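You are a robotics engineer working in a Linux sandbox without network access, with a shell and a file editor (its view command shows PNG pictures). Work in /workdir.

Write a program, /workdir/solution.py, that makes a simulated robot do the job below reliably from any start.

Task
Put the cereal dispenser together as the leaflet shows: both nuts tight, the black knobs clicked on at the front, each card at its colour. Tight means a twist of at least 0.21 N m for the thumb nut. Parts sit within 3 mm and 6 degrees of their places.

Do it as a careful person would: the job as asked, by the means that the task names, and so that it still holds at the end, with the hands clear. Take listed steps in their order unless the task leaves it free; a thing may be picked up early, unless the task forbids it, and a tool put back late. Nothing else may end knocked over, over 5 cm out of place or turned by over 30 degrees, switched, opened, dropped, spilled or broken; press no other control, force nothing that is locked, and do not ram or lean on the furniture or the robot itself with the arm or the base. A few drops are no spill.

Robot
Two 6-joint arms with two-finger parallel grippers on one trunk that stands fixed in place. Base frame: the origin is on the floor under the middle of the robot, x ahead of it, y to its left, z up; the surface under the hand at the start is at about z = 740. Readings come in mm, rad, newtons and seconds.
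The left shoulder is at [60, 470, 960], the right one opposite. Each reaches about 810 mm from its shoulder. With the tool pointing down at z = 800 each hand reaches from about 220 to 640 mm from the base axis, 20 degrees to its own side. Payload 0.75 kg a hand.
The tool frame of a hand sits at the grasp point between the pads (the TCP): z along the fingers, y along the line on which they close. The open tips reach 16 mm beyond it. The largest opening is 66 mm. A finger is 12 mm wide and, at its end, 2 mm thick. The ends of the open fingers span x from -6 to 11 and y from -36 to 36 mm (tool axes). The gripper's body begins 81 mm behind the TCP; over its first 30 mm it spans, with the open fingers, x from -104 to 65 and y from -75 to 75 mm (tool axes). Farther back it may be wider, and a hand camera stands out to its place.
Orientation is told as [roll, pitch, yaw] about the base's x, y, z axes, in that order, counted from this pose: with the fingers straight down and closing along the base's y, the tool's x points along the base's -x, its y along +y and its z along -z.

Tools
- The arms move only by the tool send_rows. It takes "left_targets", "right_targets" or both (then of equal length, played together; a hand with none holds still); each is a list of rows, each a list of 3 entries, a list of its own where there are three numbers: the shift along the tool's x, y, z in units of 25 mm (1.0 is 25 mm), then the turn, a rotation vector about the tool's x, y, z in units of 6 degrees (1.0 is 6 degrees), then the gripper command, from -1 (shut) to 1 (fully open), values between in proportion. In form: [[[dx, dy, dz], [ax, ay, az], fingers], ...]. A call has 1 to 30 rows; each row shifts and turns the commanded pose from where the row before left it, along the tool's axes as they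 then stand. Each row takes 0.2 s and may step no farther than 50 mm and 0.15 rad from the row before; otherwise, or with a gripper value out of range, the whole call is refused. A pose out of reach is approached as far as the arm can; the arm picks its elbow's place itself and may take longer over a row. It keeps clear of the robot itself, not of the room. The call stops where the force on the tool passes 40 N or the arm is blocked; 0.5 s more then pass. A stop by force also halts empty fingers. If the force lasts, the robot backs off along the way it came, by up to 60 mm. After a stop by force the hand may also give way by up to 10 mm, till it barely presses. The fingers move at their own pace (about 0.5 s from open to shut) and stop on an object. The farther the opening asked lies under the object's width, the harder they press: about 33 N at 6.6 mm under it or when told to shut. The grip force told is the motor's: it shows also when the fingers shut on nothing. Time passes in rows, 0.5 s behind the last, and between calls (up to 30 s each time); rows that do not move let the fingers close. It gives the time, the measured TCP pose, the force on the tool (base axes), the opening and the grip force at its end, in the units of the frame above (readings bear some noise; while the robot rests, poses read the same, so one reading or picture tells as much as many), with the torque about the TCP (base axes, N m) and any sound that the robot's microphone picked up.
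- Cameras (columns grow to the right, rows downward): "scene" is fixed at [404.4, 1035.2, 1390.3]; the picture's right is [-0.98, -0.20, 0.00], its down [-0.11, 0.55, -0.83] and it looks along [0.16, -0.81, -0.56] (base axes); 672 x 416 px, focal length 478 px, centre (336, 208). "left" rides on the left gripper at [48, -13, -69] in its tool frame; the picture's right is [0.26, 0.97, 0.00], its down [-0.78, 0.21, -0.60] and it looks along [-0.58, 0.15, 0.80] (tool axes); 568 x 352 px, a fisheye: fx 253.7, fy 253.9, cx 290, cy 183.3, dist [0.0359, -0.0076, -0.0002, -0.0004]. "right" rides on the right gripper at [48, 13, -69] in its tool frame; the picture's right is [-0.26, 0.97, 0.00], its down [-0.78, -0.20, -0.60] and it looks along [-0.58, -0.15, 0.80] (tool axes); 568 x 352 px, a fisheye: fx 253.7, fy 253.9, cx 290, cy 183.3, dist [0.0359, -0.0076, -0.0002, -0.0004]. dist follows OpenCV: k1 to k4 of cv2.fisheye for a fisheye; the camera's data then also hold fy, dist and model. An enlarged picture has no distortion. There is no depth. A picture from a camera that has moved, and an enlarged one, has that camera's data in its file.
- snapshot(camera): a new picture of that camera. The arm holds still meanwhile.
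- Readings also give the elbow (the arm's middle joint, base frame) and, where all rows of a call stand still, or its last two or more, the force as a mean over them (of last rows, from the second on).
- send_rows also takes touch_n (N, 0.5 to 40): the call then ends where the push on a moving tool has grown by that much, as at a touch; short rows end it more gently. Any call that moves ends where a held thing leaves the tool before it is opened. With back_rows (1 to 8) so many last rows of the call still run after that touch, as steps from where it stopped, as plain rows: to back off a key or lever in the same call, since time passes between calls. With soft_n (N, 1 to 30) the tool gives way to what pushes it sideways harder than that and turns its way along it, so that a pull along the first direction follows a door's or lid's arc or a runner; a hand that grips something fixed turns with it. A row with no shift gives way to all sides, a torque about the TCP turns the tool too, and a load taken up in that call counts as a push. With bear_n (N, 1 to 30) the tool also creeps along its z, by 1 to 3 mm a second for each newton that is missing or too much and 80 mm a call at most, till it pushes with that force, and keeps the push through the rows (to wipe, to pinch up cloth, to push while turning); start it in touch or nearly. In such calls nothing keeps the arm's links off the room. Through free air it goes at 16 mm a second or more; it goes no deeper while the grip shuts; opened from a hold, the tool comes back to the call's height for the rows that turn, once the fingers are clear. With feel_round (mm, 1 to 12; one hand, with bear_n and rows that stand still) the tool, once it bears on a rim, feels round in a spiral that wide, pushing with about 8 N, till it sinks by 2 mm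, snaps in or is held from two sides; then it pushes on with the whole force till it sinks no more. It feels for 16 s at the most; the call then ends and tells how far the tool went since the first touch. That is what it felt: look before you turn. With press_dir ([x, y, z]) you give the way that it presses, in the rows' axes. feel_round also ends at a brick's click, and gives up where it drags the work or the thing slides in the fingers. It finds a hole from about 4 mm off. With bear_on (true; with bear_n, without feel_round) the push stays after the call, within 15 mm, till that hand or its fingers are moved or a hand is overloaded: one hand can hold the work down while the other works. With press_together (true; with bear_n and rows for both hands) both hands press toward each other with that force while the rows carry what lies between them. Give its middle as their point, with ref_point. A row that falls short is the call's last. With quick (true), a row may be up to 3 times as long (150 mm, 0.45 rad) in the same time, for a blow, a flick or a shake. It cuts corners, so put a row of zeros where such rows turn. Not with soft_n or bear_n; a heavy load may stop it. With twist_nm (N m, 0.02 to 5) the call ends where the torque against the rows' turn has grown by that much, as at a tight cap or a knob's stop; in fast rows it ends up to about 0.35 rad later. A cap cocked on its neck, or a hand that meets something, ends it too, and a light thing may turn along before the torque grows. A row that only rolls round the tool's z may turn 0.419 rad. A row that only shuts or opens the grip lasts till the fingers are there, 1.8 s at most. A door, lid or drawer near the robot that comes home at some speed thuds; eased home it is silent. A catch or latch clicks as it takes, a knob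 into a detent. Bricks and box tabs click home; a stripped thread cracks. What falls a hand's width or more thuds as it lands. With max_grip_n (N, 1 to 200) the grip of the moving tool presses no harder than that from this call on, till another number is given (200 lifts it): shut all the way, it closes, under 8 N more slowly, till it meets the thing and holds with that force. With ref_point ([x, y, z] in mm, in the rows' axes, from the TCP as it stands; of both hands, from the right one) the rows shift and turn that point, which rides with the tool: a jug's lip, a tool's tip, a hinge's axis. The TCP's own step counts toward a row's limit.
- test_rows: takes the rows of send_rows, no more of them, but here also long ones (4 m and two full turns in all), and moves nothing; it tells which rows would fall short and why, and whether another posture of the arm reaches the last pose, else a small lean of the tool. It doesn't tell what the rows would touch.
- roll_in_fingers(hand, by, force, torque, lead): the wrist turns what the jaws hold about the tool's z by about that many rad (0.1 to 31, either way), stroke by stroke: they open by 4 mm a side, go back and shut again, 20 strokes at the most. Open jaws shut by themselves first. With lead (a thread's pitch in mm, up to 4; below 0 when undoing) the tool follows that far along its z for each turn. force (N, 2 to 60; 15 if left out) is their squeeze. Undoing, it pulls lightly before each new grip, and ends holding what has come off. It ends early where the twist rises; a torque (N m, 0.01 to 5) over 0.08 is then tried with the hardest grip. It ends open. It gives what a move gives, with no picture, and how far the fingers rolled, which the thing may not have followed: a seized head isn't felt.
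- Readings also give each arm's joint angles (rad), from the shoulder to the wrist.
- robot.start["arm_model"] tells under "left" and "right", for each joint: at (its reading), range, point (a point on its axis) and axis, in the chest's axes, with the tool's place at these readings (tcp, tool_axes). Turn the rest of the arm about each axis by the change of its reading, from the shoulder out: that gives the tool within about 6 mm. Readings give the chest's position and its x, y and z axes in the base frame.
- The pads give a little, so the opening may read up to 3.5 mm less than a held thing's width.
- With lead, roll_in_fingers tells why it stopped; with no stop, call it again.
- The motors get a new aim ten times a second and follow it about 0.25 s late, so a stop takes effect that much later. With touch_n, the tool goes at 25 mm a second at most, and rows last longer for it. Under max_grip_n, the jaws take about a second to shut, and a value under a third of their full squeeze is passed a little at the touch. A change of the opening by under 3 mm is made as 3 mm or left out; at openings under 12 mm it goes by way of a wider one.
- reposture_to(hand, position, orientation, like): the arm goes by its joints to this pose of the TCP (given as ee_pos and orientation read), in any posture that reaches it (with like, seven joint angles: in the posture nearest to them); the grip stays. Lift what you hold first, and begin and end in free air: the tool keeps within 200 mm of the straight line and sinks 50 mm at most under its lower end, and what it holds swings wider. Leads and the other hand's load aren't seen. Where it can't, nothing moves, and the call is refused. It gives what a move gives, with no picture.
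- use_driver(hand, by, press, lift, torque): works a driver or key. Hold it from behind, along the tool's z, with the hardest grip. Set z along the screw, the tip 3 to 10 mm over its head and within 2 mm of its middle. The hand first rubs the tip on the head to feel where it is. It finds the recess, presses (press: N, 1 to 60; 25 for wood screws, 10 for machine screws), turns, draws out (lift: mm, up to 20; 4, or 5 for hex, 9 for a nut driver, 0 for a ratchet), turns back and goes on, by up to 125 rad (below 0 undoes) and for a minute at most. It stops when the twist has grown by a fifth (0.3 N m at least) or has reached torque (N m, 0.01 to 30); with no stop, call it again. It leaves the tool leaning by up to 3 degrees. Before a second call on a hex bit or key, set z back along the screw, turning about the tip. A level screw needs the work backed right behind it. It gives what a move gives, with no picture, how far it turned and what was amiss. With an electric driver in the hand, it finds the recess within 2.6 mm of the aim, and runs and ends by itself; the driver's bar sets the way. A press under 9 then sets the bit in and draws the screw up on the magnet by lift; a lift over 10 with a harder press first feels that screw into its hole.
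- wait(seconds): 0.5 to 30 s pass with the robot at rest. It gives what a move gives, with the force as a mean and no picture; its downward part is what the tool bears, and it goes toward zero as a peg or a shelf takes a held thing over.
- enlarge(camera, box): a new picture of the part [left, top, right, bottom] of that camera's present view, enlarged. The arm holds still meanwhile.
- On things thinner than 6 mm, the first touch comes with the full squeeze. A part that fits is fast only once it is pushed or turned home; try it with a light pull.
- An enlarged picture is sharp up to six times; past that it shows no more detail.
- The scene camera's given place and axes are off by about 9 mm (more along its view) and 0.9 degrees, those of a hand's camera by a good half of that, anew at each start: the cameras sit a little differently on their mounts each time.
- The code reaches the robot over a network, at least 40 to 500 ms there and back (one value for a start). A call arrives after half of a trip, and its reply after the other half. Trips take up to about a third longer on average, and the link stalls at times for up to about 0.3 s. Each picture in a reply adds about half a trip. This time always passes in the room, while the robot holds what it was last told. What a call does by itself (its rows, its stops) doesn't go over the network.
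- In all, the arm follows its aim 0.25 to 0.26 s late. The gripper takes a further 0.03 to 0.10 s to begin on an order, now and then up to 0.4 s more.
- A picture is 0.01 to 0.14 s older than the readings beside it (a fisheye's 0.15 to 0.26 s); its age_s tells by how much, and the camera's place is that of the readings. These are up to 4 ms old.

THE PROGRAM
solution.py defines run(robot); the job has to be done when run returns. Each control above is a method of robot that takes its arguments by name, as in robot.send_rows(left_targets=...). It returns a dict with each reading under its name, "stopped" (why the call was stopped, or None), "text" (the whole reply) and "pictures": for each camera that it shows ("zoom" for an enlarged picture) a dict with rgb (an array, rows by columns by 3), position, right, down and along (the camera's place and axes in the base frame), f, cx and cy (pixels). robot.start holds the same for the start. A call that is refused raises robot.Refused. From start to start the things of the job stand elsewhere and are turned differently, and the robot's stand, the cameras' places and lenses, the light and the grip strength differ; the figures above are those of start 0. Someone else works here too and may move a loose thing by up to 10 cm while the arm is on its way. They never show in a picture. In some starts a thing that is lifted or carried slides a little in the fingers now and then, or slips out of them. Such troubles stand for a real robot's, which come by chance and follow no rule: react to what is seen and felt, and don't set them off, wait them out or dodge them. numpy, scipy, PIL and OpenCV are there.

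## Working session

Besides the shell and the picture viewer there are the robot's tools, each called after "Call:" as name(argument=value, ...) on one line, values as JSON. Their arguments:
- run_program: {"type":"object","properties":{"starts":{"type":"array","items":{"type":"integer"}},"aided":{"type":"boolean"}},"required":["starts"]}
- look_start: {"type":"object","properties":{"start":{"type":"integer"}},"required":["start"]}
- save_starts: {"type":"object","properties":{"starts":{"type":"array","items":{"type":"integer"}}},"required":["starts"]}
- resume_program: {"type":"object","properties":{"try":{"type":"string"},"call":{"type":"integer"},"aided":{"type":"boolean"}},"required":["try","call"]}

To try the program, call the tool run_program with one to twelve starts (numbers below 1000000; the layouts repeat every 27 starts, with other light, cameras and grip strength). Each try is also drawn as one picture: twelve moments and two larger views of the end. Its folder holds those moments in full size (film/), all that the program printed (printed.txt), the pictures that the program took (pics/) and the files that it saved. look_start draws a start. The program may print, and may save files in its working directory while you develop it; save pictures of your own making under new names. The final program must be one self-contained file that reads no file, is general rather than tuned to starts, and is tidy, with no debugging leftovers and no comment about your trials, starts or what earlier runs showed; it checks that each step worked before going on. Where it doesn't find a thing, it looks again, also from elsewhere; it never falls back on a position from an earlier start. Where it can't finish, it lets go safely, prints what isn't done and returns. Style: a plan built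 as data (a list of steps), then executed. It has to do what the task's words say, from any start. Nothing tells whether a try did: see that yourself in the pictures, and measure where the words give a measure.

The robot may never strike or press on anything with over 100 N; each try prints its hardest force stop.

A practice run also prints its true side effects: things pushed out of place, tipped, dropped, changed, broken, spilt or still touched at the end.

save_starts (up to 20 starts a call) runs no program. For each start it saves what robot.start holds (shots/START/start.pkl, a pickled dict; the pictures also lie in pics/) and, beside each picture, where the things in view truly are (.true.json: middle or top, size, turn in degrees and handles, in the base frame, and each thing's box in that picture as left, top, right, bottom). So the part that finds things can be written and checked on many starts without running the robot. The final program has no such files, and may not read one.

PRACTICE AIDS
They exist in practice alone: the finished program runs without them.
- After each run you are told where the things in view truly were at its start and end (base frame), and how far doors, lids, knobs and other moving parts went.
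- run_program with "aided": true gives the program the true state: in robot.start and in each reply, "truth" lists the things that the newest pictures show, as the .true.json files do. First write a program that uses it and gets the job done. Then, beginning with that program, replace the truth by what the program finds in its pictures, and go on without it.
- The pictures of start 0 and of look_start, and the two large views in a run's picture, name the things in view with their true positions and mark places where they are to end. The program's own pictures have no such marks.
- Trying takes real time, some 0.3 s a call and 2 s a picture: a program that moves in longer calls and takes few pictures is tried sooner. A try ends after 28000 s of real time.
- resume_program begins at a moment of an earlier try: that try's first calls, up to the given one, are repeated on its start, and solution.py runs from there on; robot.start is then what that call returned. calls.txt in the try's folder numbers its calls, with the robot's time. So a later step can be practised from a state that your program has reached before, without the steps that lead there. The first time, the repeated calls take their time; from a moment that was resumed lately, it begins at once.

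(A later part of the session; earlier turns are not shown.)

```bash
cd /workdir; cat src/a_geometry.py src/b_shapes.py src/c_parts.py
```

```text
import contextlib
import functools
import itertools
import math
from dataclasses import dataclass, replace

import cv2
import numpy as np
from scipy.spatial import ConvexHull
from scipy.spatial.transform import Rotation

cv2.setNumThreads(1)

# ------------------------------------------------------------------------------------------------
# Geometry. Lengths are in mm, angles in rad, poses are 4 x 4 matrices.
# ------------------------------------------------------------------------------------------------

TABLE = 740.0
DEG = math.pi / 180
UP = np.array([0.0, 0.0, 1.0])
norm = np.linalg.norm


def rx(a):
    c, s = math.cos(a), math.sin(a)
    return np.array([[1, 0, 0], [0, c, -s], [0, s, c]])


def ry(a):
    c, s = math.cos(a), math.sin(a)
    return np.array([[c, 0, s], [0, 1, 0], [-s, 0, c]])


def rz(a):
    c, s = math.cos(a), math.sin(a)
    return np.array([[c, -s, 0], [s, c, 0], [0, 0, 1]])


def rot(vector):
    return cv2.Rodrigues(np.asarray(vector, float))[0]


def rotvec(R):
    return Rotation.from_matrix(R).as_rotvec()


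def pose(p=(0, 0, 0), R=None):
    T = np.eye(4)
    T[:3, 3] = p
    if R is not None:
        T[:3, :3] = R
    return T


def inv(T):
    return pose(-T[:3, :3].T @ T[:3, 3], T[:3, :3].T)


def apply(T, points):
    return np.asarray(points, float) @ T[:3, :3].T + T[:3, 3]


def shifted(T, by):
    return pose(by) @ T


def on_table(x, y, yaw):
    return pose((x, y, TABLE), rz(yaw))


def yaw_of(T):
    return math.atan2(T[1, 0] - T[0, 1], T[0, 0] + T[1, 1])


def wrap(a, period=2 * math.pi):
    return (a + period / 2) % period - period / 2


def unit(v):
    return np.asarray(v, float) / (norm(v) + 1e-12)


def angle_between(a, b):
    return math.acos(min(1.0, max(-1.0, float(unit(a) @ unit(b)))))


def skew(v):
    return np.array([[0, -v[2], v[1]], [v[2], 0, -v[0]], [-v[1], v[0], 0]])


def motion(twist, pivot):
    """The rigid motion that turns by twist[3:] about the pivot and shifts by twist[:3]."""
    R = rot(twist[3:])
    return pose(pivot - R @ pivot + twist[:3], R)


def twist_of(D, pivot):
    return np.r_[apply(D, pivot) - pivot, rotvec(D[:3, :3])]


def carry(T, pivot):
    """The matrix that takes a small twist in the axes of T to one about the pivot."""
    R = T[:3, :3]
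    return np.block([[R, skew(T[:3, 3] - pivot) @ R], [np.zeros((3, 3)), R]])


def spread(T, shift, turn, pivot):
    """Covariance about the pivot for standard deviations (mm, degrees) given in the axes of T."""
    A = carry(T, pivot) * np.r_[np.broadcast_to(shift, 3), np.broadcast_to(turn, 3) * DEG]
    return A @ A.T


def blend(A, B, share):
    D = inv(A) @ B
    return A @ pose(D[:3, 3] * share, rot(rotvec(D[:3, :3]) * share))


def apart(A, B):
    return norm(A[:3, 3] - B[:3, 3]), norm(rotvec(A[:3, :3].T @ B[:3, :3]))


def gap(a, b):
    """How far two convex polygons are apart, at least; negative if they overlap."""
    sides = np.vstack([a - np.roll(a, 1, 0), b - np.roll(b, 1, 0)])
    normals = sides[:, ::-1] * [1, -1] / norm(sides, axis=1, keepdims=True)
    p, q = a @ normals.T, b @ normals.T
    return float(np.maximum(p.min(0) - q.max(0), q.min(0) - p.max(0)).max())
# ------------------------------------------------------------------------------------------------
# Shapes: the edges that a camera sees, and convex solids for hiding and for clearance.
# ------------------------------------------------------------------------------------------------


def rect(hx, hy, z, x=0.0, y=0.0):
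    return np.array([[x + hx, y + hy, z], [x - hx, y + hy, z], [x - hx, y - hy, z], [x + hx, y - hy, z]], float)


def circle(centre, r, axis=UP, n=24):
    u = unit(np.cross(axis, [0.0, 1.0, 0.0] if abs(axis[1]) < 0.9 else [1.0, 0.0, 0.0]))
    v = np.cross(axis, u)
    a = np.arange(n)[:, None] * 2 * math.pi / n
    return np.asarray(centre, float) + r * (np.cos(a) * u + np.sin(a) * v)


class Shape:
    def __init__(self, clear=False):
        self.clear = clear
        self.edges, self.rods, self.hulls = [], [], []
        self.outline = []       # the level edges that it is searched by
        self.marks = []         # the edges that tell which way round it stands

    def line(self, a, b):
        self.edges.append((a, b))

    def loop(self, points, outline=False):
        sides = list(zip(points, np.roll(points, -1, 0)))
        self.edges += sides
        if outline:
            self.outline += sides

    def ring(self, centre, r, axis=UP, outline=False):
        self.loop(circle(centre, r * 1.006, axis), outline)

    def solid(self, *point_sets):
        self.hulls.append(np.vstack(point_sets))

    def block(self, x0, x1, y0, y1, z0, z1):
        self.solid(list(itertools.product((x0, x1), (y0, y1), (z0, z1))))

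    def sides(self, low, high):
        self.edges += list(zip(low, high))

    def rod(self, a, b, r):
        a, b = np.array(a, float), np.array(b, float)
        self.rods.append((a, b, r))
        self.solid(circle(a, r, unit(b - a), 10), circle(b, r, unit(b - a), 10))

    def frame(self, hx, hy, holes, z0, z1, y=0.0):
        """A plate with a row of holes (x, half length, y, half width) through it."""
        ends = [-hx] + [e for h in holes for e in (h[0] - h[1], h[0] + h[1])] + [hx]
        for x0, x1 in zip(ends[::2], ends[1::2]):
            self.block(x0, x1, y - hy, y + hy, z0, z1)
        self.block(-hx, hx, y - hy, holes[0][2] - holes[0][3], z0, z1)
        self.block(-hx, hx, holes[0][2] + holes[0][3], y + hy, z0, z1)

    def segments(self, eye):
        """All edges as (n, 2, 3), with the outlines of the rods as seen from the eye."""
        found = list(self.edges)
        for a, b, r in self.rods:
            axis = unit(b - a)
            out = eye - a - axis * ((eye - a) @ axis)
            c = min(0.999, r / (norm(out) + 1e-9))
            for s in (-1, 1):
                offset = r * (c * unit(out) + s * math.sqrt(1 - c * c) * np.cross(axis, unit(out)))
                found.append((a + offset, b + offset))
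        return np.array(found, float).reshape(-1, 2, 3)

    def planes(self):
        """(solids, faces, 4): a point is inside a solid where all of n . x + d are negative."""
        faces = [np.unique(ConvexHull(h).equations.round(4), axis=0) for h in self.hulls]
        most = max(len(f) for f in faces)
        return np.array([np.vstack([f] + [f[:1]] * (most - len(f))) for f in faces], np.float32)

    def bounds(self):
        corners = np.vstack(self.hulls or self.edges)
        return corners.min(0), corners.max(0)

    def middle(self):
        return sum(self.bounds) / 2

    def radius(self):
        return norm(self.bounds[1] - self.middle)

    def hides(self, eye, points, margin):
        """Which points lie behind or in a solid that is grown by the margin."""
        planes = self.planes
        rays = points - eye
        length = norm(rays, axis=1)
        along = np.clip(rays @ (self.middle - eye) / length ** 2, 0, 1)
        near = norm(eye + rays * along[:, None] - self.middle, axis=1) < self.radius + abs(margin)
        hidden = np.zeros(len(points), bool)
        if near.any():
            start = (planes[..., :3] @ eye + planes[..., 3] - margin).astype(np.float32)[..., None]
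            rate = planes[..., :3] @ rays[near].T.astype(np.float32) + np.float32(1e-9)
            cross = -start / rate
            enter = np.where(rate < 0, cross, 0).max(1)
            leave = np.where(rate > 0, cross, 1).min(1)
            hidden[near] = ((enter < leave) & (enter < 1) & (leave > 0)).any(0)
        return hidden

    def distance(self, points):
        """A lower bound of each point's distance from the solids, negative inside."""
        planes = self.planes
        return (planes[..., :3] @ points.T.astype(np.float32) + planes[..., 3:]).max(1).min(0)

    @functools.lru_cache(None)
    def skin(self, spacing):
        """Points spread over the faces of the solids."""
        points = []
        for hull in self.hulls:
            for corners in hull[ConvexHull(hull).simplices]:
                n = math.ceil(norm(corners - np.roll(corners, 1, 0), axis=1).max() / spacing)
                points.append([(i, j, n - i - j) for i in range(n + 1) for j in range(n + 1 - i)] @ corners / n)
        points = np.vstack(points)
        return np.vstack(self.hulls + [points[np.unique((points / spacing).round(), axis=0, return_index=True)[1]]])

    def marks_alone(self):
        alone = Shape()
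        alone.edges, alone.hulls = self.marks, self.hulls
        return alone
# ------------------------------------------------------------------------------------------------
# The kit. Each part's frame lies under its middle as it rests on the table; -y is its front.
# ------------------------------------------------------------------------------------------------

STATION, POST, AXIS = 58.0, 125.2, 20.0     # the stand's two stations and posts, and their y
POST_TOP, STUD_TOP, SLOT = 105.0, 132.8, -54.0
BRIDGE_TOP = POST_TOP + 12
CHUTE_FOOT = BRIDGE_TOP - 24
THREAD, PITCH = 7.5, 1.25       # how far over the bridge a nut meets its thread, and what a turn takes it down
PADDLES = 9.35      # the y of the paddles' middle on their wheel
SOCKET = 14.5       # how far a knob slips onto its shaft before it has to be pressed
FORWARD, HUB = np.array([0.0, 1.0, 0.0]), np.array([0.0, 0.0, 20.0])       # a wheel's axis, and a point on it


def stand_shape():
    s = Shape()
    s.loop(rect(143, 64.9, 0))
    s.loop(rect(143, 17.3, 19.8, 0, -47.6))
    s.line((-143, 64.9, 13.8), (143, 64.9, 13.8))
    s.loop(rect(101.4, 29.2, 13.8, 0, AXIS), True)
    s.loop(rect(101.4, 29.2, 6.6, 0, AXIS))
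    s.outline += list(zip(rect(143, 65, 13), np.roll(rect(143, 65, 13), -1, 0)))
    s.block(-143, 143, -64.9, 64.9, 0, 6.6)
    s.frame(143, 64.9, [(0, 101.4, AXIS, 29.2)], 0, 13.8)
    s.block(-143, 143, -64.9, -30.3, 0, 19.8)
    for k in (-1, 1):
        s.line((k * 143, -30.3, 13.8), (k * 143, 64.9, 13.8))
        s.line((k * 143, 64.9, 0), (k * 143, 64.9, 13.8))
        s.line((k * 143, -64.9, 0), (k * 143, -64.9, 19.8))
        s.loop(rect(28.6, 2.3, 19.8, k * STATION, SLOT))
        s.loop(np.array([(k * STATION + x * 28.2, -65.3, z) for x, z in ((-1, 5.4), (1, 5.4), (1, 16.3), (-1, 16.3))]))
        for r, low, high, top in ((8.9, 13.8, POST_TOP, 8.9), (3.7, POST_TOP, STUD_TOP, 3.0)):
            s.rod((k * POST, AXIS, low), (k * POST, AXIS, high), r)
            s.ring((k * POST, AXIS, high), top)
        s.ring((k * POST, AXIS, 13.8), 8.9)
    return s


def pan_shape():
    s = Shape()
    for outline in (True, False):       # the rim's inner edge counts twice: the outer one shows only against the dark
        s.loop(rect(98.5, 26.4, 17.9), outline)
    s.loop(rect(99.7, 27.8, 18))
    s.loop(rect(99.8, 28, 2))
    s.loop(rect(97.6, 24.6, 4.1))
    s.frame(99.8, 28, [(0, 98.9, 0, 26.8)], 0.5, 17.5)
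    return s


def bridge_shape():
    s = Shape()
    for half, x in (((141, 29.5), 0), ((23, 23), -STATION), ((23, 23), STATION)):
        low, high = rect(*half, 0.3, x), rect(*half, 11.7, x)
        s.loop(high, True)
        s.loop(low)
        s.sides(low, high)
    for k in (-1, 1):
        s.ring((k * POST, 0, 11.7), 4.3)
    s.frame(141, 29.5, [(k * STATION, 23, 0, 23) for k in (-1, 1)], 0.3, 11.7)
    return s


def box_shape(hx, hy, height):
    s = Shape()
    low, high = rect(hx, hy, 0), rect(hx, hy, height)
    s.loop(high, True)
    s.loop(low)
    s.sides(low, high)
    s.solid(low, high)
    return s


def full_rack_shape():
    s = box_shape(40, 42, 16)
    for k in (-1, 1):
        low, high = rect(28, 2, 16, 0, k * 24), rect(28, 2, 47, 0, k * 24)
        s.loop(high, True)
        s.loop(low)
        s.sides(low, high)
        s.solid(low, high)
    return s


def nut_shape():
    s = Shape()
    for r, low, high in ((8.6, 0, 4.8), (14.05, 4.8, 14.8)):
        s.rod((0, 0, low), (0, 0, high), r)
        s.ring((0, 0, low), r)
    s.ring((0, 0, 14.8), 14.05, outline=True)
    s.ring((0, 0, 14.8), 4.2, outline=True)
    return s


def chute_shape():
    s = Shape()
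    for k in (-1, 1):
        for r in (29, 26):
            top = [((k * r, -r, 84), (k * r, r, 84))] + [((m * 5.5, k * r, 84), (m * r, k * r, 84)) for m in (-1, 1)]
            slot = [((m * 5.5, k * r, 84), (m * 5.5, k * r, 50)) for m in (-1, 1)]
            slot.append(((-5.5, k * r, 50), (5.5, k * r, 50)))
            s.edges += top + slot
            s.outline += top
            s.marks += slot + [((k * r, -4, 84), (k * r, 4, 84))]
        s.block(k * 26, k * 29, -29, 29, 24, 84)
        s.block(-29, 29, k * 26, k * 29, 24, 50)
        for m in (-1, 1):
            s.block(m * 5.5, m * 29, k * 26, k * 29, 24, 84)
            s.line((m * 5.5, k * 26, 84), (m * 5.5, k * 29, 84))
    s.loop(rect(28.8, 28.8, 24))
    s.loop(rect(29, 29, 27.8))
    s.loop(rect(20.2, 20.2, 0))
    s.sides(rect(29, 29, 24), rect(29, 29, 84))
    s.solid(rect(20.2, 20.2, 0), rect(22.5, 22.5, 12), rect(22.5, 22.5, 24))
    s.block(-29, 29, -29, 29, 24, 28)
    return s


def wheel_shape():
    s = Shape()
    for a, b in ((-40.5, -14.5), (33.2, 40.5)):
        s.rod((0, a, 20), (0, b, 20), 5)
    for y in (-40.5, 40.5):
        s.ring((0, y, 20), 4.6, FORWARD)
    for k in range(6):
        T = pose((0, 0, 20), ry(k * math.pi / 3))
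        faces = [apply(T, [(5, -14.5, t), (22.4, -14.5, t), (22.4, 33.2, t), (5, 33.2, t)]) for t in (-1.3, 1.3)]
        for face in faces:
            s.sides(face[:-1], face[1:])
        s.solid(*faces, apply(T, [(0, -14.5, 0), (0, 33.2, 0)]))
    for k in (-1, 1):
        corners = [(k * 5, -14.5, 20), (k * 22.4, -14.5, 20), (k * 22.4, 33.2, 20), (k * 5, 33.2, 20)]
        s.outline += list(zip(corners, corners[1:]))
        s.outline += [((k * 5, -40, 20), (k * 5, -14.5, 20)), ((k * 11.2, -14.5, 39), (k * 11.2, 33.2, 39))]
        s.marks += [((k * 4.8, -40, 21.5), (k * 4.8, -24, 21.5)), ((k * 3.5, -40.5, 23.5), (0, -40.5, 24.8))]
    return s


def knob_shape():
    s = Shape()
    s.rod((0, 0, 0), (0, 0, 20.5), 16.2)
    s.ring((0, 0, 20.5), 16.2, outline=True)
    s.ring((0, 0, 0), 16.2)
    s.ring((0, 0, 22), 14.9)
    return s


def hopper_shape():
    s = Shape(clear=True)
    for half, z, outline in ((48, 98, True), (45, 98, True), (32.4, 0, True), (26.3, 10, True), (29.3, 10, False)):
        s.loop(rect(half, half, z), outline)
    s.sides(rect(47.2, 47.2, 45), rect(47.2, 47.2, 98))
    s.sides(rect(29.2, 29.2, 11.3), rect(47.2, 47.2, 45))
    s.sides(rect(31.6, 31.6, 0), rect(31.6, 31.6, 11.3))
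    s.frame(48, 48, [(0, 45, 0, 45)], 45, 98)
    s.solid(rect(32.4, 32.4, 0), rect(32.4, 32.4, 12), rect(48, 48, 45))
    return s


def lid_shape():
    s = Shape()
    s.loop(rect(50, 50, 10.9), True)
    s.loop(rect(50, 50, 7.7))
    s.loop(rect(43.5, 43.5, 0))
    s.block(-50, 50, -50, 50, 7.7, 10.9)
    s.block(-43.5, 43.5, -43.5, 43.5, 0, 7.7)
    for r, low, high in ((7.9, 10.9, 18.7), (11.8, 18.7, 31.6)):
        s.rod((0, 0, low), (0, 0, high), r)
        s.ring((0, 0, low), r)
    s.ring((0, 0, 31.6), 11.8, outline=True)
    return s


def leaflet_shape():
    s = Shape()
    low, high = np.array([(-210.4, 0, 2), (210.4, 0, 2)]), np.array([(-210.4, 157, 253), (210.4, 157, 253)])
    s.loop(np.vstack([low, high[::-1]]))
    s.outline += [tuple(low), tuple(high)]
    steps = [low + (high - low) * k / 6 for k in range(7)]
    for a, b in zip(steps, steps[1:]):
        s.solid(a, b, a * [1, 1, 0], b * [1, 1, 0])
    return s


@dataclass(eq=False)
class Kind:
    name: str
    shape: Shape
    period: float       # the turn about its upright after which it looks the same; 0 if it is round
    count: int
    plain: float = 1.0  # how plainly its edges show

    def variants(self, T):
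        """The poses that the thing can't be told apart in."""
        turns = round(2 * math.pi / self.period) if self.period else 1
        return [T @ pose(R=rz(k * self.period)) for k in range(turns)]

    def footprint(self, T):
        (x0, y0, _), (x1, y1, _) = self.shape.bounds
        corners = circle((0, 0, 0), x1, n=8) if not self.period else [(x0, y0, 0), (x1, y0, 0), (x1, y1, 0), (x0, y1, 0)]
        return apply(T, corners)[:, :2]


STAND = Kind("stand", stand_shape(), 2 * math.pi, 1)
BRIDGE = Kind("bridge", bridge_shape(), math.pi, 1)
PAN = Kind("pan", pan_shape(), math.pi, 1)
FULL_RACK = Kind("rack", full_rack_shape(), math.pi, 1)
RACK = Kind("rack", box_shape(40, 42, 16), math.pi, 1)
CARD = Kind("card", box_shape(27.9, 1.85, 42), 2 * math.pi, 2)
NUT = Kind("nut", nut_shape(), 0, 2)
CHUTE = Kind("chute", chute_shape(), math.pi, 2)
WHEEL = Kind("wheel", wheel_shape(), 2 * math.pi, 2)
KNOB = Kind("knob", knob_shape(), 0, 2)
HOPPER = Kind("hopper", hopper_shape(), math.pi / 2, 2, 0.65)
LID = Kind("lid", lid_shape(), math.pi / 2, 2)
LEAFLET = Kind("leaflet", leaflet_shape(), 2 * math.pi, 1)
KIT = STAND, BRIDGE, PAN, LID, CHUTE, FULL_RACK, WHEEL, HOPPER, KNOB, NUT
```

```bash
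cd /workdir; cat src/d_vision.py src/e_arm.py
```

```text
# ------------------------------------------------------------------------------------------------
# Vision: find shapes on the table, and fit their edges to pictures.
# ------------------------------------------------------------------------------------------------


class View:
    """A picture with its camera's pose T. Blinds are (shape, pose in the camera's frame)."""

    def __init__(self, picture, camera=None):
        self.picture, self.camera, self.blinds = picture, camera, []
        self.q = self.stray = None
        self.rgb = np.ascontiguousarray(picture["rgb"])
        self.height, self.width = self.rgb.shape[:2]
        u, _, v = np.linalg.svd(np.array([picture[k] for k in ("right", "down", "along")]).T)
        self.told = pose(picture["position"], u @ v)
        self.T = self.told if camera is None else camera.T
        self.f, self.fisheye = float(picture["f"]), picture.get("model") == "fisheye"
        self.levels = {}

    def tones(self, level=0):
        """The picture on a scale that lifts dark tones, smoothed for steps of 2 ** level pixels."""
        if level not in self.levels:
            if level == 0:
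                self.levels[0] = cv2.GaussianBlur(np.log(self.rgb.astype(np.float32) + 22), (0, 0), 0.7)
            else:
                self.levels[level] = cv2.GaussianBlur(self.tones(), (0, 0), 0.5 * 2 ** level)
        return self.levels[level]

    def project(self, points):
        c = (np.asarray(points, float) - self.T[:3, 3]) @ self.T[:3, :3]
        p = self.picture
        if self.fisheye:
            r = np.hypot(c[..., 0], c[..., 1]) + 1e-9
            t = np.arctan2(r, c[..., 2])
            k = p["dist"]
            s = t * (1 + t * t * (k[0] + t * t * (k[1] + t * t * (k[2] + t * t * k[3])))) / r
            s = np.where(t < 1.06, s, 1e3)
            return np.stack([p["f"] * s * c[..., 0] + p["cx"], p["fy"] * s * c[..., 1] + p["cy"]], -1) - PIXEL
        z = np.maximum(c[..., 2], 1e-3)
        return np.stack([self.f * c[..., 0] / z + p["cx"], self.f * c[..., 1] / z + p["cy"]], -1)

    def inside(self, uv, border=3):
        return ((uv[..., 0] > border) & (uv[..., 0] < self.width - 1 - border)
                & (uv[..., 1] > border) & (uv[..., 1] < self.height - 1 - border))

    def sees(self, points, own=(), others=()):
        """Which points are in the picture and not hidden by these (shape, pose) pairs."""
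        seen = self.inside(self.project(points))
        blinds = [(shape, self.T @ T, 1.5) for shape, T in self.blinds]
        for shape, T, margin in [(*o, -0.35) for o in own] + blinds + [(*o, 0.8) for o in others]:
            if seen.any() and not shape.clear:
                back = inv(T)
                seen[seen] = ~shape.hides(apply(back, self.T[:3, 3]), apply(back, points[seen]), margin)
        return seen

    def read(self, image, uv):
        flat = np.clip(uv, -1e4, 1e4).reshape(-1, uv.shape[-2], 2).astype(np.float32)
        got = cv2.remap(image, flat, None, cv2.INTER_LINEAR, borderMode=cv2.BORDER_REPLICATE)
        return got.reshape(uv.shape[:-1] + image.shape[2:])

    def colour(self, points, own, others):
        """The median colour at those of a body's points that can be seen, or None."""
        points = points[self.sees(points, [own], others)]
        return np.median(self.read(self.rgb, self.project(points)), 0) if len(points) > 2 else None

    def edge_points(self, bodies, others, most):
        """Points spread evenly over the visible edges, with the edges' directions."""
        eye = self.T[:3, 3]
        ends = np.concatenate([apply(T, shape.segments(apply(inv(T), eye))) for shape, T in bodies])
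        steps = np.linspace(0, 1, 9)[None, :, None]
        fine = ends[:, :1] + (ends[:, 1:] - ends[:, :1]) * steps
        uv = self.project(fine)
        pixels = np.minimum(norm(np.diff(uv, axis=1), axis=2), 300)
        pixels *= self.inside(uv[:, 1:], -60) | self.inside(uv[:, :-1], -60)
        total = np.cumsum(pixels.ravel())
        if total[-1] < 30:
            return np.zeros((0, 3)), np.zeros((0, 3))
        marks = np.arange(1.5, total[-1], max(3.0, total[-1] / most))
        piece = np.searchsorted(total, marks)
        share = 1 - (total[piece] - marks) / pixels.ravel()[piece]
        edge = piece // 8
        way = ends[edge, 1] - ends[edge, 0]
        points = ends[edge, 0] + way * ((piece % 8 + share) / 8)[:, None]
        seen = self.sees(points, bodies, others)
        return points[seen], (way / norm(way, axis=1, keepdims=True))[seen]

    def gauge(self, points, ways, pivot):
        """Pixels, edge normals, and how far each point moves along its normal with a twist."""
        uv = self.project(points)
        slope = np.stack([self.project(points + 0.05 * e) - uv for e in np.eye(3)], 2) / 0.05
        tangent = np.einsum("nij,nj->ni", slope, ways)
        tangent /= norm(tangent, axis=1, keepdims=True) + 1e-9
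        normal = tangent[:, ::-1] * [1, -1]
        pull = np.clip(np.einsum("ni,nij->nj", normal, slope), -60, 60)
        return uv, normal, np.c_[pull, np.cross(points - pivot, pull)]

    def crossings(self, uv, normal, reach, level, keep=5):
        """The strongest picture edges along each normal: their offsets (pixels) and strengths."""
        step = 2 ** level
        k = np.arange(-reach - 2, reach + 3) * step
        tangent = normal[:, ::-1] * [-1, 1]
        line = uv[:, None] + k[None, :, None] * normal[:, None]
        rows = [self.read(self.tones(level), line + s * step * tangent[:, None]) for s in (-2, -1, 0, 1, 2)]
        mean = sum(rows) / 5
        across = norm(mean[:, 2:] - mean[:, :-2], axis=2)
        lengthwise = norm(rows[4] + rows[3] - rows[1] - rows[0], axis=2)[:, 1:-1] / 3
        a, b, c = across[:, :-2], across[:, 1:-1], across[:, 2:]
        backdrop = cv2.blur(across, (11, 1))[:, 1:-1]
        power = np.maximum(0, np.minimum(b - 1.6 * lengthwise[:, 1:-1], 2 * (b - 0.8 * backdrop)) - 0.004)
        strength = power / (power + 0.03) * ((b > a) & (b >= c) & self.inside(line[:, 2:-2], 1))
        offset = k[2:-2] + step * np.clip((a - c) / (2 * (a - 2 * b + c) - 1e-9), -0.5, 0.5)
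        best = np.argsort(-strength, axis=1)[:, :keep]
        return np.take_along_axis(offset, best, 1), np.take_along_axis(strength, best, 1)


PIXEL = 0.5


@dataclass
class Fit:
    move: np.ndarray        # the rigid motion that lays the bodies onto the pictures
    info: np.ndarray        # what the pictures alone tell about a twist about the pivot
    twist: np.ndarray       # the twist that the pictures alone ask for, times info
    match: float            # mean strength of the picture edges right under the model's edges
    count: int              # how many edge points were looked at
    firm: float = 0.0       # the match of those edges that fix the worst matched direction


def fit(views, bodies, pivot, cov, others=(), most=700, starts=24):
    """Move the bodies (shape, pose) as one, within the covariance, onto the pictures' edges."""
    rng = np.random.default_rng(1)
    values, vectors = np.linalg.eigh(cov)
    root = vectors * np.sqrt(np.maximum(values, 1e-12))
    z = np.zeros(6)
    scale = 1.0
    for stage in range(4):
        move = motion(root @ z, pivot)
        placed = [(shape, move @ T) for shape, T in bodies]
        parts = []
        for view in views:
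            points, ways = view.edge_points(placed, others, most if stage else most * 2 // 3)
            if len(points) < 6:
                continue
            uv, normal, J = view.gauge(points, ways, apply(move, pivot))
            doubt = scale * float(np.percentile(norm(J @ root, axis=1), 70))
            wanted = 2.8 * doubt + 3 if stage < 2 else 5
            level = int(np.clip(math.ceil(math.log2(wanted / 30)), 0, 3))
            offset, strength = view.crossings(uv, normal, int(min(40, wanted / 2 ** level + 2)), level)
            blur = np.hypot(0.8 * 2 ** level, 0.22 * norm(J[:, :3], axis=1))
            parts.append((J, offset, strength, blur, np.full(len(J), doubt)))
        if not parts:
            return Fit(np.eye(4), np.zeros((6, 6)), np.zeros(6), 0.0, 0)
        J, offset, strength, blur, doubt = (np.concatenate(p) for p in zip(*parts))
        G = J @ root
        share = min(0.25, 60 / len(J))

        def assign(steps, width):
            miss = (offset - (steps @ G.T)[..., None]).astype(np.float32)
            return miss, strength * np.exp(-0.5 * (miss / width[:, None].astype(np.float32)) ** 2)

        def worth(steps, width):
            return share * assign(steps, width)[1].max(2).sum(1) - 0.25 * ((steps + z) ** 2).sum(1)

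        steps = np.zeros((1, 6))
        widths = [1.6 * blur, blur, blur, blur]
        if stage < 2:
            wide = np.maximum(0.3 * doubt, 1.5 * blur)
            trials = rng.normal(size=(12 * starts, 6)) * scale * rng.uniform(0.4, 1.3, (12 * starts, 1))
            steps = np.vstack([steps, trials[np.argsort(-worth(trials, wide))[:starts >> stage]]])
            widths = [wide ** (1 - t) * blur ** t for t in (0, 0, 0.2, 0.4, 0.6, 0.8, 1, 1)]
        for width in widths:
            miss, near = assign(steps, width)
            near = near ** 2
            total = near.sum(2)
            pull = (near * miss).sum(2) / (total + 1e-9)
            weight = share * total / (total + 0.05) / width ** 2
            H = np.einsum("mn,ni,nj->mij", weight, G, G, optimize=True) + np.eye(6)
            steps = steps + 1.3 * np.linalg.solve(H, ((weight * pull) @ G - steps - z)[..., None])[..., 0]
        best = steps[np.argmax(worth(steps, blur))]
        z = z + best
        scale *= 0.35
    info = (J.T * weight[0]) @ J
    twist = root @ z
    under = assign(best[None], blur)[1].max(2)[0]
    shares = np.square(J[:, :3] / (norm(J[:, :3], axis=1, keepdims=True) + 1e-9) @ bodies[0][1][:3, :3]).T
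    firm = ((shares @ under + 4 * under.mean()) / (shares.sum(1) + 4)).min()
    return Fit(motion(twist, pivot), info, info @ twist + np.linalg.pinv(root.T) @ z, float(under.mean()), len(J), float(firm))


class Floor:
    """The edges that some views show on level planes over a window (x0, x1, y0, y1) of the table."""

    def __init__(self, views, window, cell=2.0, others=()):
        self.views, self.cell, self.others, self.fields = views, cell, others, {}
        self.xs, self.ys = np.arange(window[0], window[1], cell), np.arange(window[2], window[3], cell)

    def field(self, z):
        """Edge strength times the cosine and sine of twice the direction, z over the table."""
        if z in self.fields:
            return self.fields[z]
        size = len(self.xs), len(self.ys)
        xs, ys = (v[0] + self.cell * (1.5 + 4 * np.arange(-(-len(v) // 4))) for v in (self.xs, self.ys))
        grid = np.stack([*np.meshgrid(xs, ys), np.full((len(ys), len(xs)), TABLE + z)], -1)
        total, weights = np.zeros((size[1], size[0], 2), np.float32), np.full(size[::-1], 0.25, np.float32)

        def fine(coarse):
            return cv2.resize(coarse.astype(np.float32), None, fx=4, fy=4)[:size[1], :size[0]]

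        for view in self.views:
            seen = view.sees(grid.reshape(-1, 3), others=self.others).reshape(grid.shape[:2])
            seen = cv2.erode(seen.astype(np.uint8), np.ones((3, 3), np.uint8))
            if seen.sum() < 4:
                continue
            rays = grid - view.T[:3, 3]
            pixels = self.cell * view.f * np.abs(rays[..., 2]) ** 0.5 / norm(rays, axis=2) ** 1.5
            level = int(np.clip(round(math.log2(np.median(pixels[seen > 0]))), 0, 2))
            image = view.read(view.tones(level), fine(view.project(grid)))
            gx, gy = cv2.Sobel(image, cv2.CV_32F, 1, 0, scale=0.25), cv2.Sobel(image, cv2.CV_32F, 0, 1, scale=0.25)
            a, b = (cv2.transform(m, np.ones((1, 3), np.float32)) for m in (gx * gx - gy * gy, 2 * gx * gy))
            square = cv2.magnitude(a, b) + 1e-9
            power = np.maximum(0, np.sqrt(square) - 0.9 * cv2.blur(np.sqrt(square), (7, 7)) - 0.002)
            weight = fine(seen * np.minimum(1, pixels) ** 2)
            total += cv2.merge([a, b]) * (weight * power / (power + 0.02) / square)[..., None]
            weights += weight
        self.fields[z] = cv2.split(cv2.GaussianBlur(total / weights[..., None], (0, 0), 0.9))
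        return self.fields[z]

    def search(self, kind, count):
        """The likeliest upright poses of such a thing on the table, best first, with their scores."""
        ends = np.array(kind.shape.outline, float)
        reach = norm(ends[..., :2], axis=2).max()
        pad = int(reach / self.cell) + 2
        length = norm(ends[:, 1] - ends[:, 0], axis=1)
        marks = (np.arange(72) + 0.5) * length.sum() / 72
        edge = np.searchsorted(np.cumsum(length), marks)
        way = (ends[edge, 1] - ends[edge, 0]) / length[edge, None]
        points = ends[edge, 1] - way * (np.cumsum(length)[edge] - marks)[:, None]
        heights = 3 * (points[:, 2] / 3).round()
        fields = {z: [np.pad(part, pad) for part in self.field(z)] for z in np.unique(heights)}
        rows, columns = len(self.ys), len(self.xs)
        best, best_yaw = np.full((rows, columns), -1e9, np.float32), np.zeros((rows, columns), np.float32)
        first, span = (-110 * DEG, 40 * DEG) if kind is LEAFLET else (0, kind.period)
        turns = max(1, math.ceil(span * reach / (2.6 * self.cell)))
        for yaw in first + np.arange(turns) * span / turns:
            total = np.zeros((rows, columns), np.float32)
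            cells = np.rint(points @ rz(yaw).T / self.cell).astype(int) + pad
            phase = 2 * (np.arctan2(way[:, 1], way[:, 0]) + yaw) + math.pi
            for (i, j, _), z, a in zip(cells, heights, phase):
                for part, factor in zip(fields[z], (math.cos(a), math.sin(a))):
                    cv2.scaleAdd(part[j:j + rows, i:i + columns], factor, total, total)
            best_yaw[total > best] = yaw
            best = np.maximum(best, total)
        found = []
        for _ in range(count):
            j, i = np.unravel_index(np.argmax(best), best.shape)
            found.append((float(best[j, i]) / len(points), on_table(self.xs[i], self.ys[j], float(best_yaw[j, i]))))
            cv2.circle(best, (int(i), int(j)), int(np.clip(0.4 * reach, 16, 60) / self.cell), -1e9, -1)
        return found
# ------------------------------------------------------------------------------------------------
# One arm: its kinematics with calibrated errors, its hand's shape, and moves that allow for friction.
# ------------------------------------------------------------------------------------------------

DOWN = np.diag([-1.0, 1.0, -1.0])
UPPER_ARM, FOREARM, WRIST = np.array([59.55, 0.0, 300.0]), 300.0, 199.7
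LOWEST = np.array([-2.0, -1.6, 0.39, -3.01, 0.16, -3.01])
HIGHEST = np.array([2.0, 1.215, 2.95, 3.01, 2.18, 3.01])
SPARE = np.array([0.0, 0.01, 0.11, 0.06, 0.05, 0.06])       # what plans leave of that range for corrections
WIDE = 66.0
# Standard deviations of an arm's errors: the joints' zeros, the shoulder's pose, the tool's pose, and
# what the joints stray beyond that from one posture to the next.
STRAY = np.array([0.7, 1.0, 1.0, 2.0, 2.0, 2.0]) * 1e-3
SCATTER = np.array([0.9, 0.0, 4.5, 1.5, 2.5, 1.5]) * 1e-3     # of the joints about their aims
ARM_DOUBT = np.r_[np.array([1, 1, 1, 3.5, 3.5, 3.5]) * DEG, [2.0] * 3, [0.3 * DEG] * 3,
                  [1.0] * 3, [0.25 * DEG] * 3, STRAY]


def aimed(yaw, tilt=0.0):
    """The tool's axes: fingers down, then leaning by tilt in the direction yaw, camera trailing."""
    return rz(yaw) @ ry(-tilt) @ DOWN


def finger_point(side, width, x, z, out=0.0):
    return np.array([x, side * (width / 2 + 0.3 + 0.0962 * (16 - z) + out), z])


def finger_edges(width):
    """The straight edges of both fingers that the hand's camera sees, in the tool's frame."""
    s = Shape(clear=True)
    for k in (-1, 1):
        at = functools.partial(finger_point, k, width)
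        s.line(at(7.5, 16, 1.4), at(18.3, -39.6, 20.5))
        s.line(at(7.5, 16), at(18.3, -39.6))
        s.sides([at(7.5, 16), at(-2.5, 16), at(1.15, -2), at(1.15, -2)],
                [at(-2.5, 16), at(-27.3, -53.6), at(-17.1, -53.6), at(9.8, -45.6)])
    return s


@functools.lru_cache(None)
def jaws_shape(width):
    """The solids of the fingers, in the tool's frame."""
    s = Shape()
    for k in (-1, 1):
        tip, waist, root = (16, -2.5, 7.5, 1.6), (-40, -22.5, 18.4, 21), (-81, -30, 24, 22)
        for rings in ((tip, waist), (waist, (-50, -26, 27, 22), root)):
            s.solid([finger_point(k, width, x, z, out) for z, *xs, thick in rings for x in xs for out in (0, thick)])
    return s


@functools.lru_cache(None)
def palm_shape(sign):
    """The solids of the hand's body and its cameras, in the tool's frame."""
    s = Shape()
    s.block(-25, 25, -78, 78, -112, -81)
    s.block(-32, 32, -32, 32, -225, -112)
    s.block(-104, -30, -24, 24, -150, -81)
    s.block(34, 66, 13 * sign - 17, 13 * sign + 17, -125, -64)
    return s


def link_shapes():
    column, upper, fore = Shape(), Shape(), Shape()
    column.block(-75, 75, -75, 75, -130, 45)
    upper.block(-35, 35, -55, 55, 0, 330)
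    upper.block(-35, 95, -55, 55, 265, 335)
    fore.block(-32, 32, -50, 50, -30, 200)
    fore.block(-30, 30, -42, 42, 200, 325)
    return column, upper, fore


LINKS = link_shapes()


class Frame:
    """A pose that is given in its parent's frame, and that pictures correct."""
    size = 6

    def __init__(self):
        self.parent, self.local = None, np.eye(4)

    @property
    def T(self):
        return self.local if self.parent is None else self.parent.T @ self.local

    def slopes(self, pivot):
        return carry(self.T, pivot)

    def nudge(self, by):
        self.local = self.local @ motion(by, np.zeros(3))


class Arm(Frame):
    size = len(ARM_DOUBT)
    snaps = 0       # how many have been heard in its moves

    def __init__(self, robot, side):
        super().__init__()
        self.robot, self.side = robot, side
        self.sign = 1 if side == "right" else -1
        self.shoulder = np.array([60.0, -470.0 * self.sign, 960.0])
        self.errors = np.zeros(self.size)
        self.nudge(0.0)
        self.camera, self.held, self.lost = Frame(), None, False
        self.read(robot.start)
        self.opening, self.looked_from = min(WIDE, self.width), self.q
        self.command, self.aim, self.goal = self.reading, self.q, self.q
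        self.way, self.edges = np.zeros(6), np.zeros((2, 6))

    @property
    def T(self):
        return self.tool(self.q)

    def nudge(self, by):
        self.errors = self.errors + by
        self.zeros = self.errors[:6] + self.errors[18:]
        self.base, self.tip = motion(self.errors[6:12], self.shoulder), motion(self.errors[12:18], np.zeros(3))

    def read(self, reply):
        roll, pitch, yaw = reply[f"{self.side}_orientation"]
        self.reading = pose(reply[f"{self.side}_ee_pos"], rz(yaw) @ ry(pitch) @ rx(roll) @ DOWN)
        coarse = np.delete(np.array(reply[f"{self.side}_joint angles"], float), 2)
        T, points, axes = self.links(coarse)
        J = np.cross(axes, T[:3, 3] - np.array(points))
        self.q = coarse + J @ np.linalg.solve(J.T @ J + 170 ** 2 * np.eye(3), (self.reading - T)[:3, 3])
        self.width = reply[f"{self.side}_gripper_width"]
        self.squeeze = reply[f"{self.side}_grasp_force"]
        self.force = np.array(reply[f"{self.side}_ft_force"])
        self.torque = np.array(reply[f"{self.side}_torque"])
        self.snaps += any(sound in str(reply.get("heard")) for sound in ("snap", "click"))
        self.reply = reply  #dbg
        return reply

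    def lose_aim(self):
        """After a stop, the robot goes on from about where the tool is."""
        self.way, self.edges, self.lost = np.zeros(6), np.zeros((2, 6)), True
        self.aim, self.goal, self.command = self.q, self.q, self.reading

    def links(self, q):
        """The frames at the shoulder, elbow, wrist and tool, and the six axes, without errors."""
        turn = rz(self.sign * q[0])
        elbow = self.shoulder + turn @ ry(q[1]) @ UPPER_ARM
        fore = turn @ ry(q[1] + q[2])
        wrist = elbow + fore[:, 2] * FOREARM
        rolled = fore @ rz(self.sign * q[3])
        R = rolled @ ry(q[4]) @ rz(self.sign * q[5])
        axes = [self.sign * UP, turn[:, 1], turn[:, 1], self.sign * fore[:, 2], rolled[:, 1], self.sign * R[:, 2]]
        return pose(wrist + R[:, 2] * WRIST, R), [self.shoulder, self.shoulder, elbow, wrist, wrist, wrist], axes

    def tool(self, q):
        """Where the tool truly is at these joint readings."""
        return self.base @ self.links(q + self.zeros)[0] @ self.tip

    def bodies(self, q, width):
        """The solids of the jaws, the palm and the links, as (shape, pose)."""
        q = q + self.zeros
        T, points, _ = self.links(q)
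        turn = rz(self.sign * q[0])
        poses = pose(points[0], turn), pose(points[0], turn @ ry(q[1])), pose(points[2], turn @ ry(q[1] + q[2]))
        T = self.base @ T @ self.tip
        return [(jaws_shape(2 * round(width / 2)), T), (palm_shape(self.sign), T), *zip(LINKS, poses)]

    def slopes(self, pivot):
        """How the tool moves about the pivot with each of the errors; the first six are the joints."""
        T, points, axes = self.links(self.q + self.zeros)
        joints = np.vstack([np.cross(axes, pivot - np.array(points)).T, np.array(axes).T])
        return np.hstack([joints, carry(pose(self.shoulder), pivot), carry(T, pivot), joints])

    def solve(self, T, spare=0.0):
        """The joint readings at which the tool truly is at T, or None."""
        T = inv(self.base) @ T @ inv(self.tip)
        x, y, z = T[:3, 3] - T[:3, 2] * WRIST - self.shoulder
        upper, crook = norm(UPPER_ARM), math.atan2(UPPER_ARM[0], UPPER_ARM[2])
        c = (x * x + y * y + z * z - upper ** 2 - FOREARM ** 2) / (2 * upper * FOREARM)
        if abs(c) >= 1:
            return None
        bend, turn = math.acos(c), math.atan2(y, x)
        lean = math.atan2(math.hypot(x, y), z) - math.atan2(FOREARM * math.sin(bend), upper + FOREARM * c)
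        M = (rz(turn) @ ry(lean + bend)).T @ T[:3, :3]
        q = np.array([self.sign * turn, lean - crook, bend + crook, self.sign * math.atan2(M[1, 2], M[0, 2]),
                      math.acos(min(1, max(-1, M[2, 2]))), self.sign * math.atan2(M[2, 1], -M[2, 0])])
        q -= self.zeros
        return q if np.all(q >= LOWEST + spare) and np.all(q <= HIGHEST - spare) else None

    def line(self, q, T, step=12.0):
        """Joint readings along the straight line from the tool's pose at q to T, or None."""
        start = self.tool(q)
        length, turn = apart(start, T)
        count = max(1, math.ceil(max(length, 120 * turn) / step))
        path = [q] + [self.solve(blend(start, T, k / count)) for k in range(1, count + 1)]
        if any(p is None for p in path) or np.abs(np.diff(path, axis=0)).max() > 0.6:
            return None
        return path[1:]

    def lead(self, q, way):
        """How far each joint's command has to lead it while it moves that way."""
        out = norm((self.links(q)[1][3] - self.shoulder)[:2])
        band = np.array([0.003, 0.004 + 3.4e-5 * out, 0.009, 0.004, 0.005, 0.003])
        learnt = np.where(way > 0, self.edges[1], np.where(way < 0, self.edges[0], self.edges.mean(0)))
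        return np.array([0, -5.3e-5 * out, -0.004, 0, 0, 0]) + way * band + learnt

    def rows(self, aims, opening):
        """Rows that take the commanded pose through these joint aims."""
        rows = []
        for aim in aims:
            start, end = self.command, self.links(aim)[0]
            length, turn = apart(start, end)
            count = max(1, math.ceil(max(length / 49, turn / 0.148)))
            for k in range(1, count + 1):
                T = blend(start, end, k / count)
                D = inv(self.command) @ T
                rows.append([list(D[:3, 3] / 25), list(rotvec(D[:3, :3]) / (6 * DEG)), opening / 33 - 1])
                self.command = T
        self.aim, self.opening = aims[-1], opening
        return rows

    def send(self, rows, **options):
        for first in range(0, len(rows), 30):
            reply = self.read(self.robot.send_rows(**{f"{self.side}_targets": rows[first:first + 30]}, **options))
            stopped = reply["stopped"] or ("out of reach" in reply["text"] and "a row fell short")
            if stopped:
                self.lose_aim()
                return stopped
        return None

    def paced(self, path, speed):
        """The path in rows of 0.2 s at this speed (mm/s), with a gentle start and end."""
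        fine = np.vstack([np.linspace(a, b, 2 + int(np.abs(b - a).max() / 0.05))[1:] for a, b in zip(path, path[1:])])
        fine = np.vstack([path[:1], fine])
        poses = [self.links(q)[0] for q in fine]
        steps = [max(length, 330 * turn) + 1e-9 for length, turn in map(apart, poses, poses[1:])]
        along = np.r_[0, np.cumsum(np.maximum(steps, 220 * np.abs(np.diff(fine, axis=0)).max(1)))]
        marks, left, step = [], along[-1], min(3.0, speed / 5)
        while left > 0:
            marks.append(left)
            left -= min(step, max(12.0, left / 2))
            step = min(2.2 * step, speed / 5)
        return [np.array([np.interp(m, along, joint) for joint in fine.T]) for m in marks[::-1]]

    def follow(self, path, speed=220.0, opening=None, learn=True, start=None, **options):
        """Move through these joint readings. Tells why the robot stopped short, or None."""
        start = last = self.q if start is None else start
        self.goal, aims = path[-1], []
        for q in self.paced(np.array([start, *path]), speed):
            moves = np.abs(q - last) > 0.0009
            self.way = np.where(moves, np.sign(q - last), self.way)
            last = np.where(moves, q, last)
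            aims.append(q + self.lead(q, self.way))
        stopped = self.send(self.rows(aims + aims[-1:] * 2, self.opening if opening is None else opening), **options)
        if learn and not stopped:
            miss = np.clip(path[-1] - self.q, -0.02, 0.02)
            far = np.abs(self.q - start).max() > 0.12
            for row, way in enumerate((-1, 1)):
                self.edges[row] += miss * np.where(self.way == way, 0.5, 0.45 if far else 0.2)
        return stopped

    def settle(self, T, tolerance=1.0, point=(0, 0, 16), tries=5):
        """Correct the last move till the point (tool axes) is where it would be with the tool at T."""
        q = self.solve(T)
        for left in range(tries, -1, -1):
            now = self.T
            miss = apply(now, point) - apply(T, point)
            miss = max(norm(miss[:2]), abs(miss[2]) / 2.5, 60 * apart(now, T)[1])
            if miss < tolerance or not left or q is None or self.follow([q], 60):
                return miss

    def jog(self, steps, learn=True):
        """Turn some joints by these steps in one row, while friction holds the others."""
        self.goal, self.way = self.q + steps, np.sign(steps)
        stopped = self.send(self.rows([self.goal + self.lead(self.goal, self.way)] * 3, self.opening))
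        if learn and not stopped:
            self.edges += np.clip(self.goal - self.q, -0.01, 0.01) * np.where(self.way == [[1], [-1]], 0.15, 0.35)
        return stopped

    def lower(self, by, learn=False):
        """Lower the hand by its shoulder joint alone, which keeps it on a known arc."""
        return self.jog(np.eye(6)[1] * by / norm((self.T[:3, 3] - self.shoulder)[:2]), learn)

    def poise(self, T, point, radius, tolerance=0.45, tries=6):
        """Trim the joints till lowering by a few mm would take the point (tool axes) to where it is at T."""
        weights = np.array([1, 1, 1, 30, 30, radius])
        choices = [np.array(c) for c in itertools.product((0, 1), (1,), *[(0, 1)] * 4)]
        for left in range(tries, -1, -1):
            pivot = apply(self.T, point)
            J, miss = weights[:, None] * self.slopes(pivot)[:, :6], weights * twist_of(T @ inv(self.T), pivot)
            options = [np.linalg.lstsq(J * c, miss, rcond=1e-9)[0] * c for c in choices]
            misses = norm(options @ J.T - miss, axis=1)
            steps = options[np.argmin(np.hypot(misses, 0.4 * norm(choices * SCATTER * norm(J[:2], axis=0), axis=1)))]
            steps = options[0] if misses[0] < tolerance or not left else steps
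            height = -steps[1] * J[2, 1]
            steps[1] = 0 if 2 < height < 8 else (height - 4.5) / -J[2, 1]
            note("poise", round(misses[0], 2), round(height, 1), (1000 * steps).round(), level=2)  #dbg
            if not left or not steps.any() or self.jog(steps):
                return misses[0]

    def roll(self, by, step, **options):
        """Turn the tool about its own z, in rows of at most this step."""
        count = math.ceil(abs(by) / step + 1e-6)
        self.command, self.aim = self.command @ pose(R=rz(by)), self.aim + [0, 0, 0, 0, 0, self.sign * by]
        return self.send([[[0, 0, 0], [0, 0, by / count / (6 * DEG)], self.opening / 33 - 1]] * count, **options)

    def grip(self, opening, **options):
        self.send(self.rows([self.aim], opening), **options)
        return self.width

    def rest(self, seconds=0.5):
        return self.read(self.robot.wait(seconds=seconds))

    def restate(self):
        """Tell the robot anew where the hand, free in the air, is to be, so that the command is known."""
        self.lose_aim()
        self.aim = self.q + self.lead(self.q, self.way)
        self.command = self.links(self.aim)[0]
        angles = list(Rotation.from_matrix(self.command[:3, :3] @ DOWN).as_euler("xyz"))
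        self.read(self.robot.reposture_to(hand=self.side, position=list(self.command[:3, 3]), orientation=angles,
                                          like=list(np.insert(self.q, 2, 0.0))))
        self.lost = False
```

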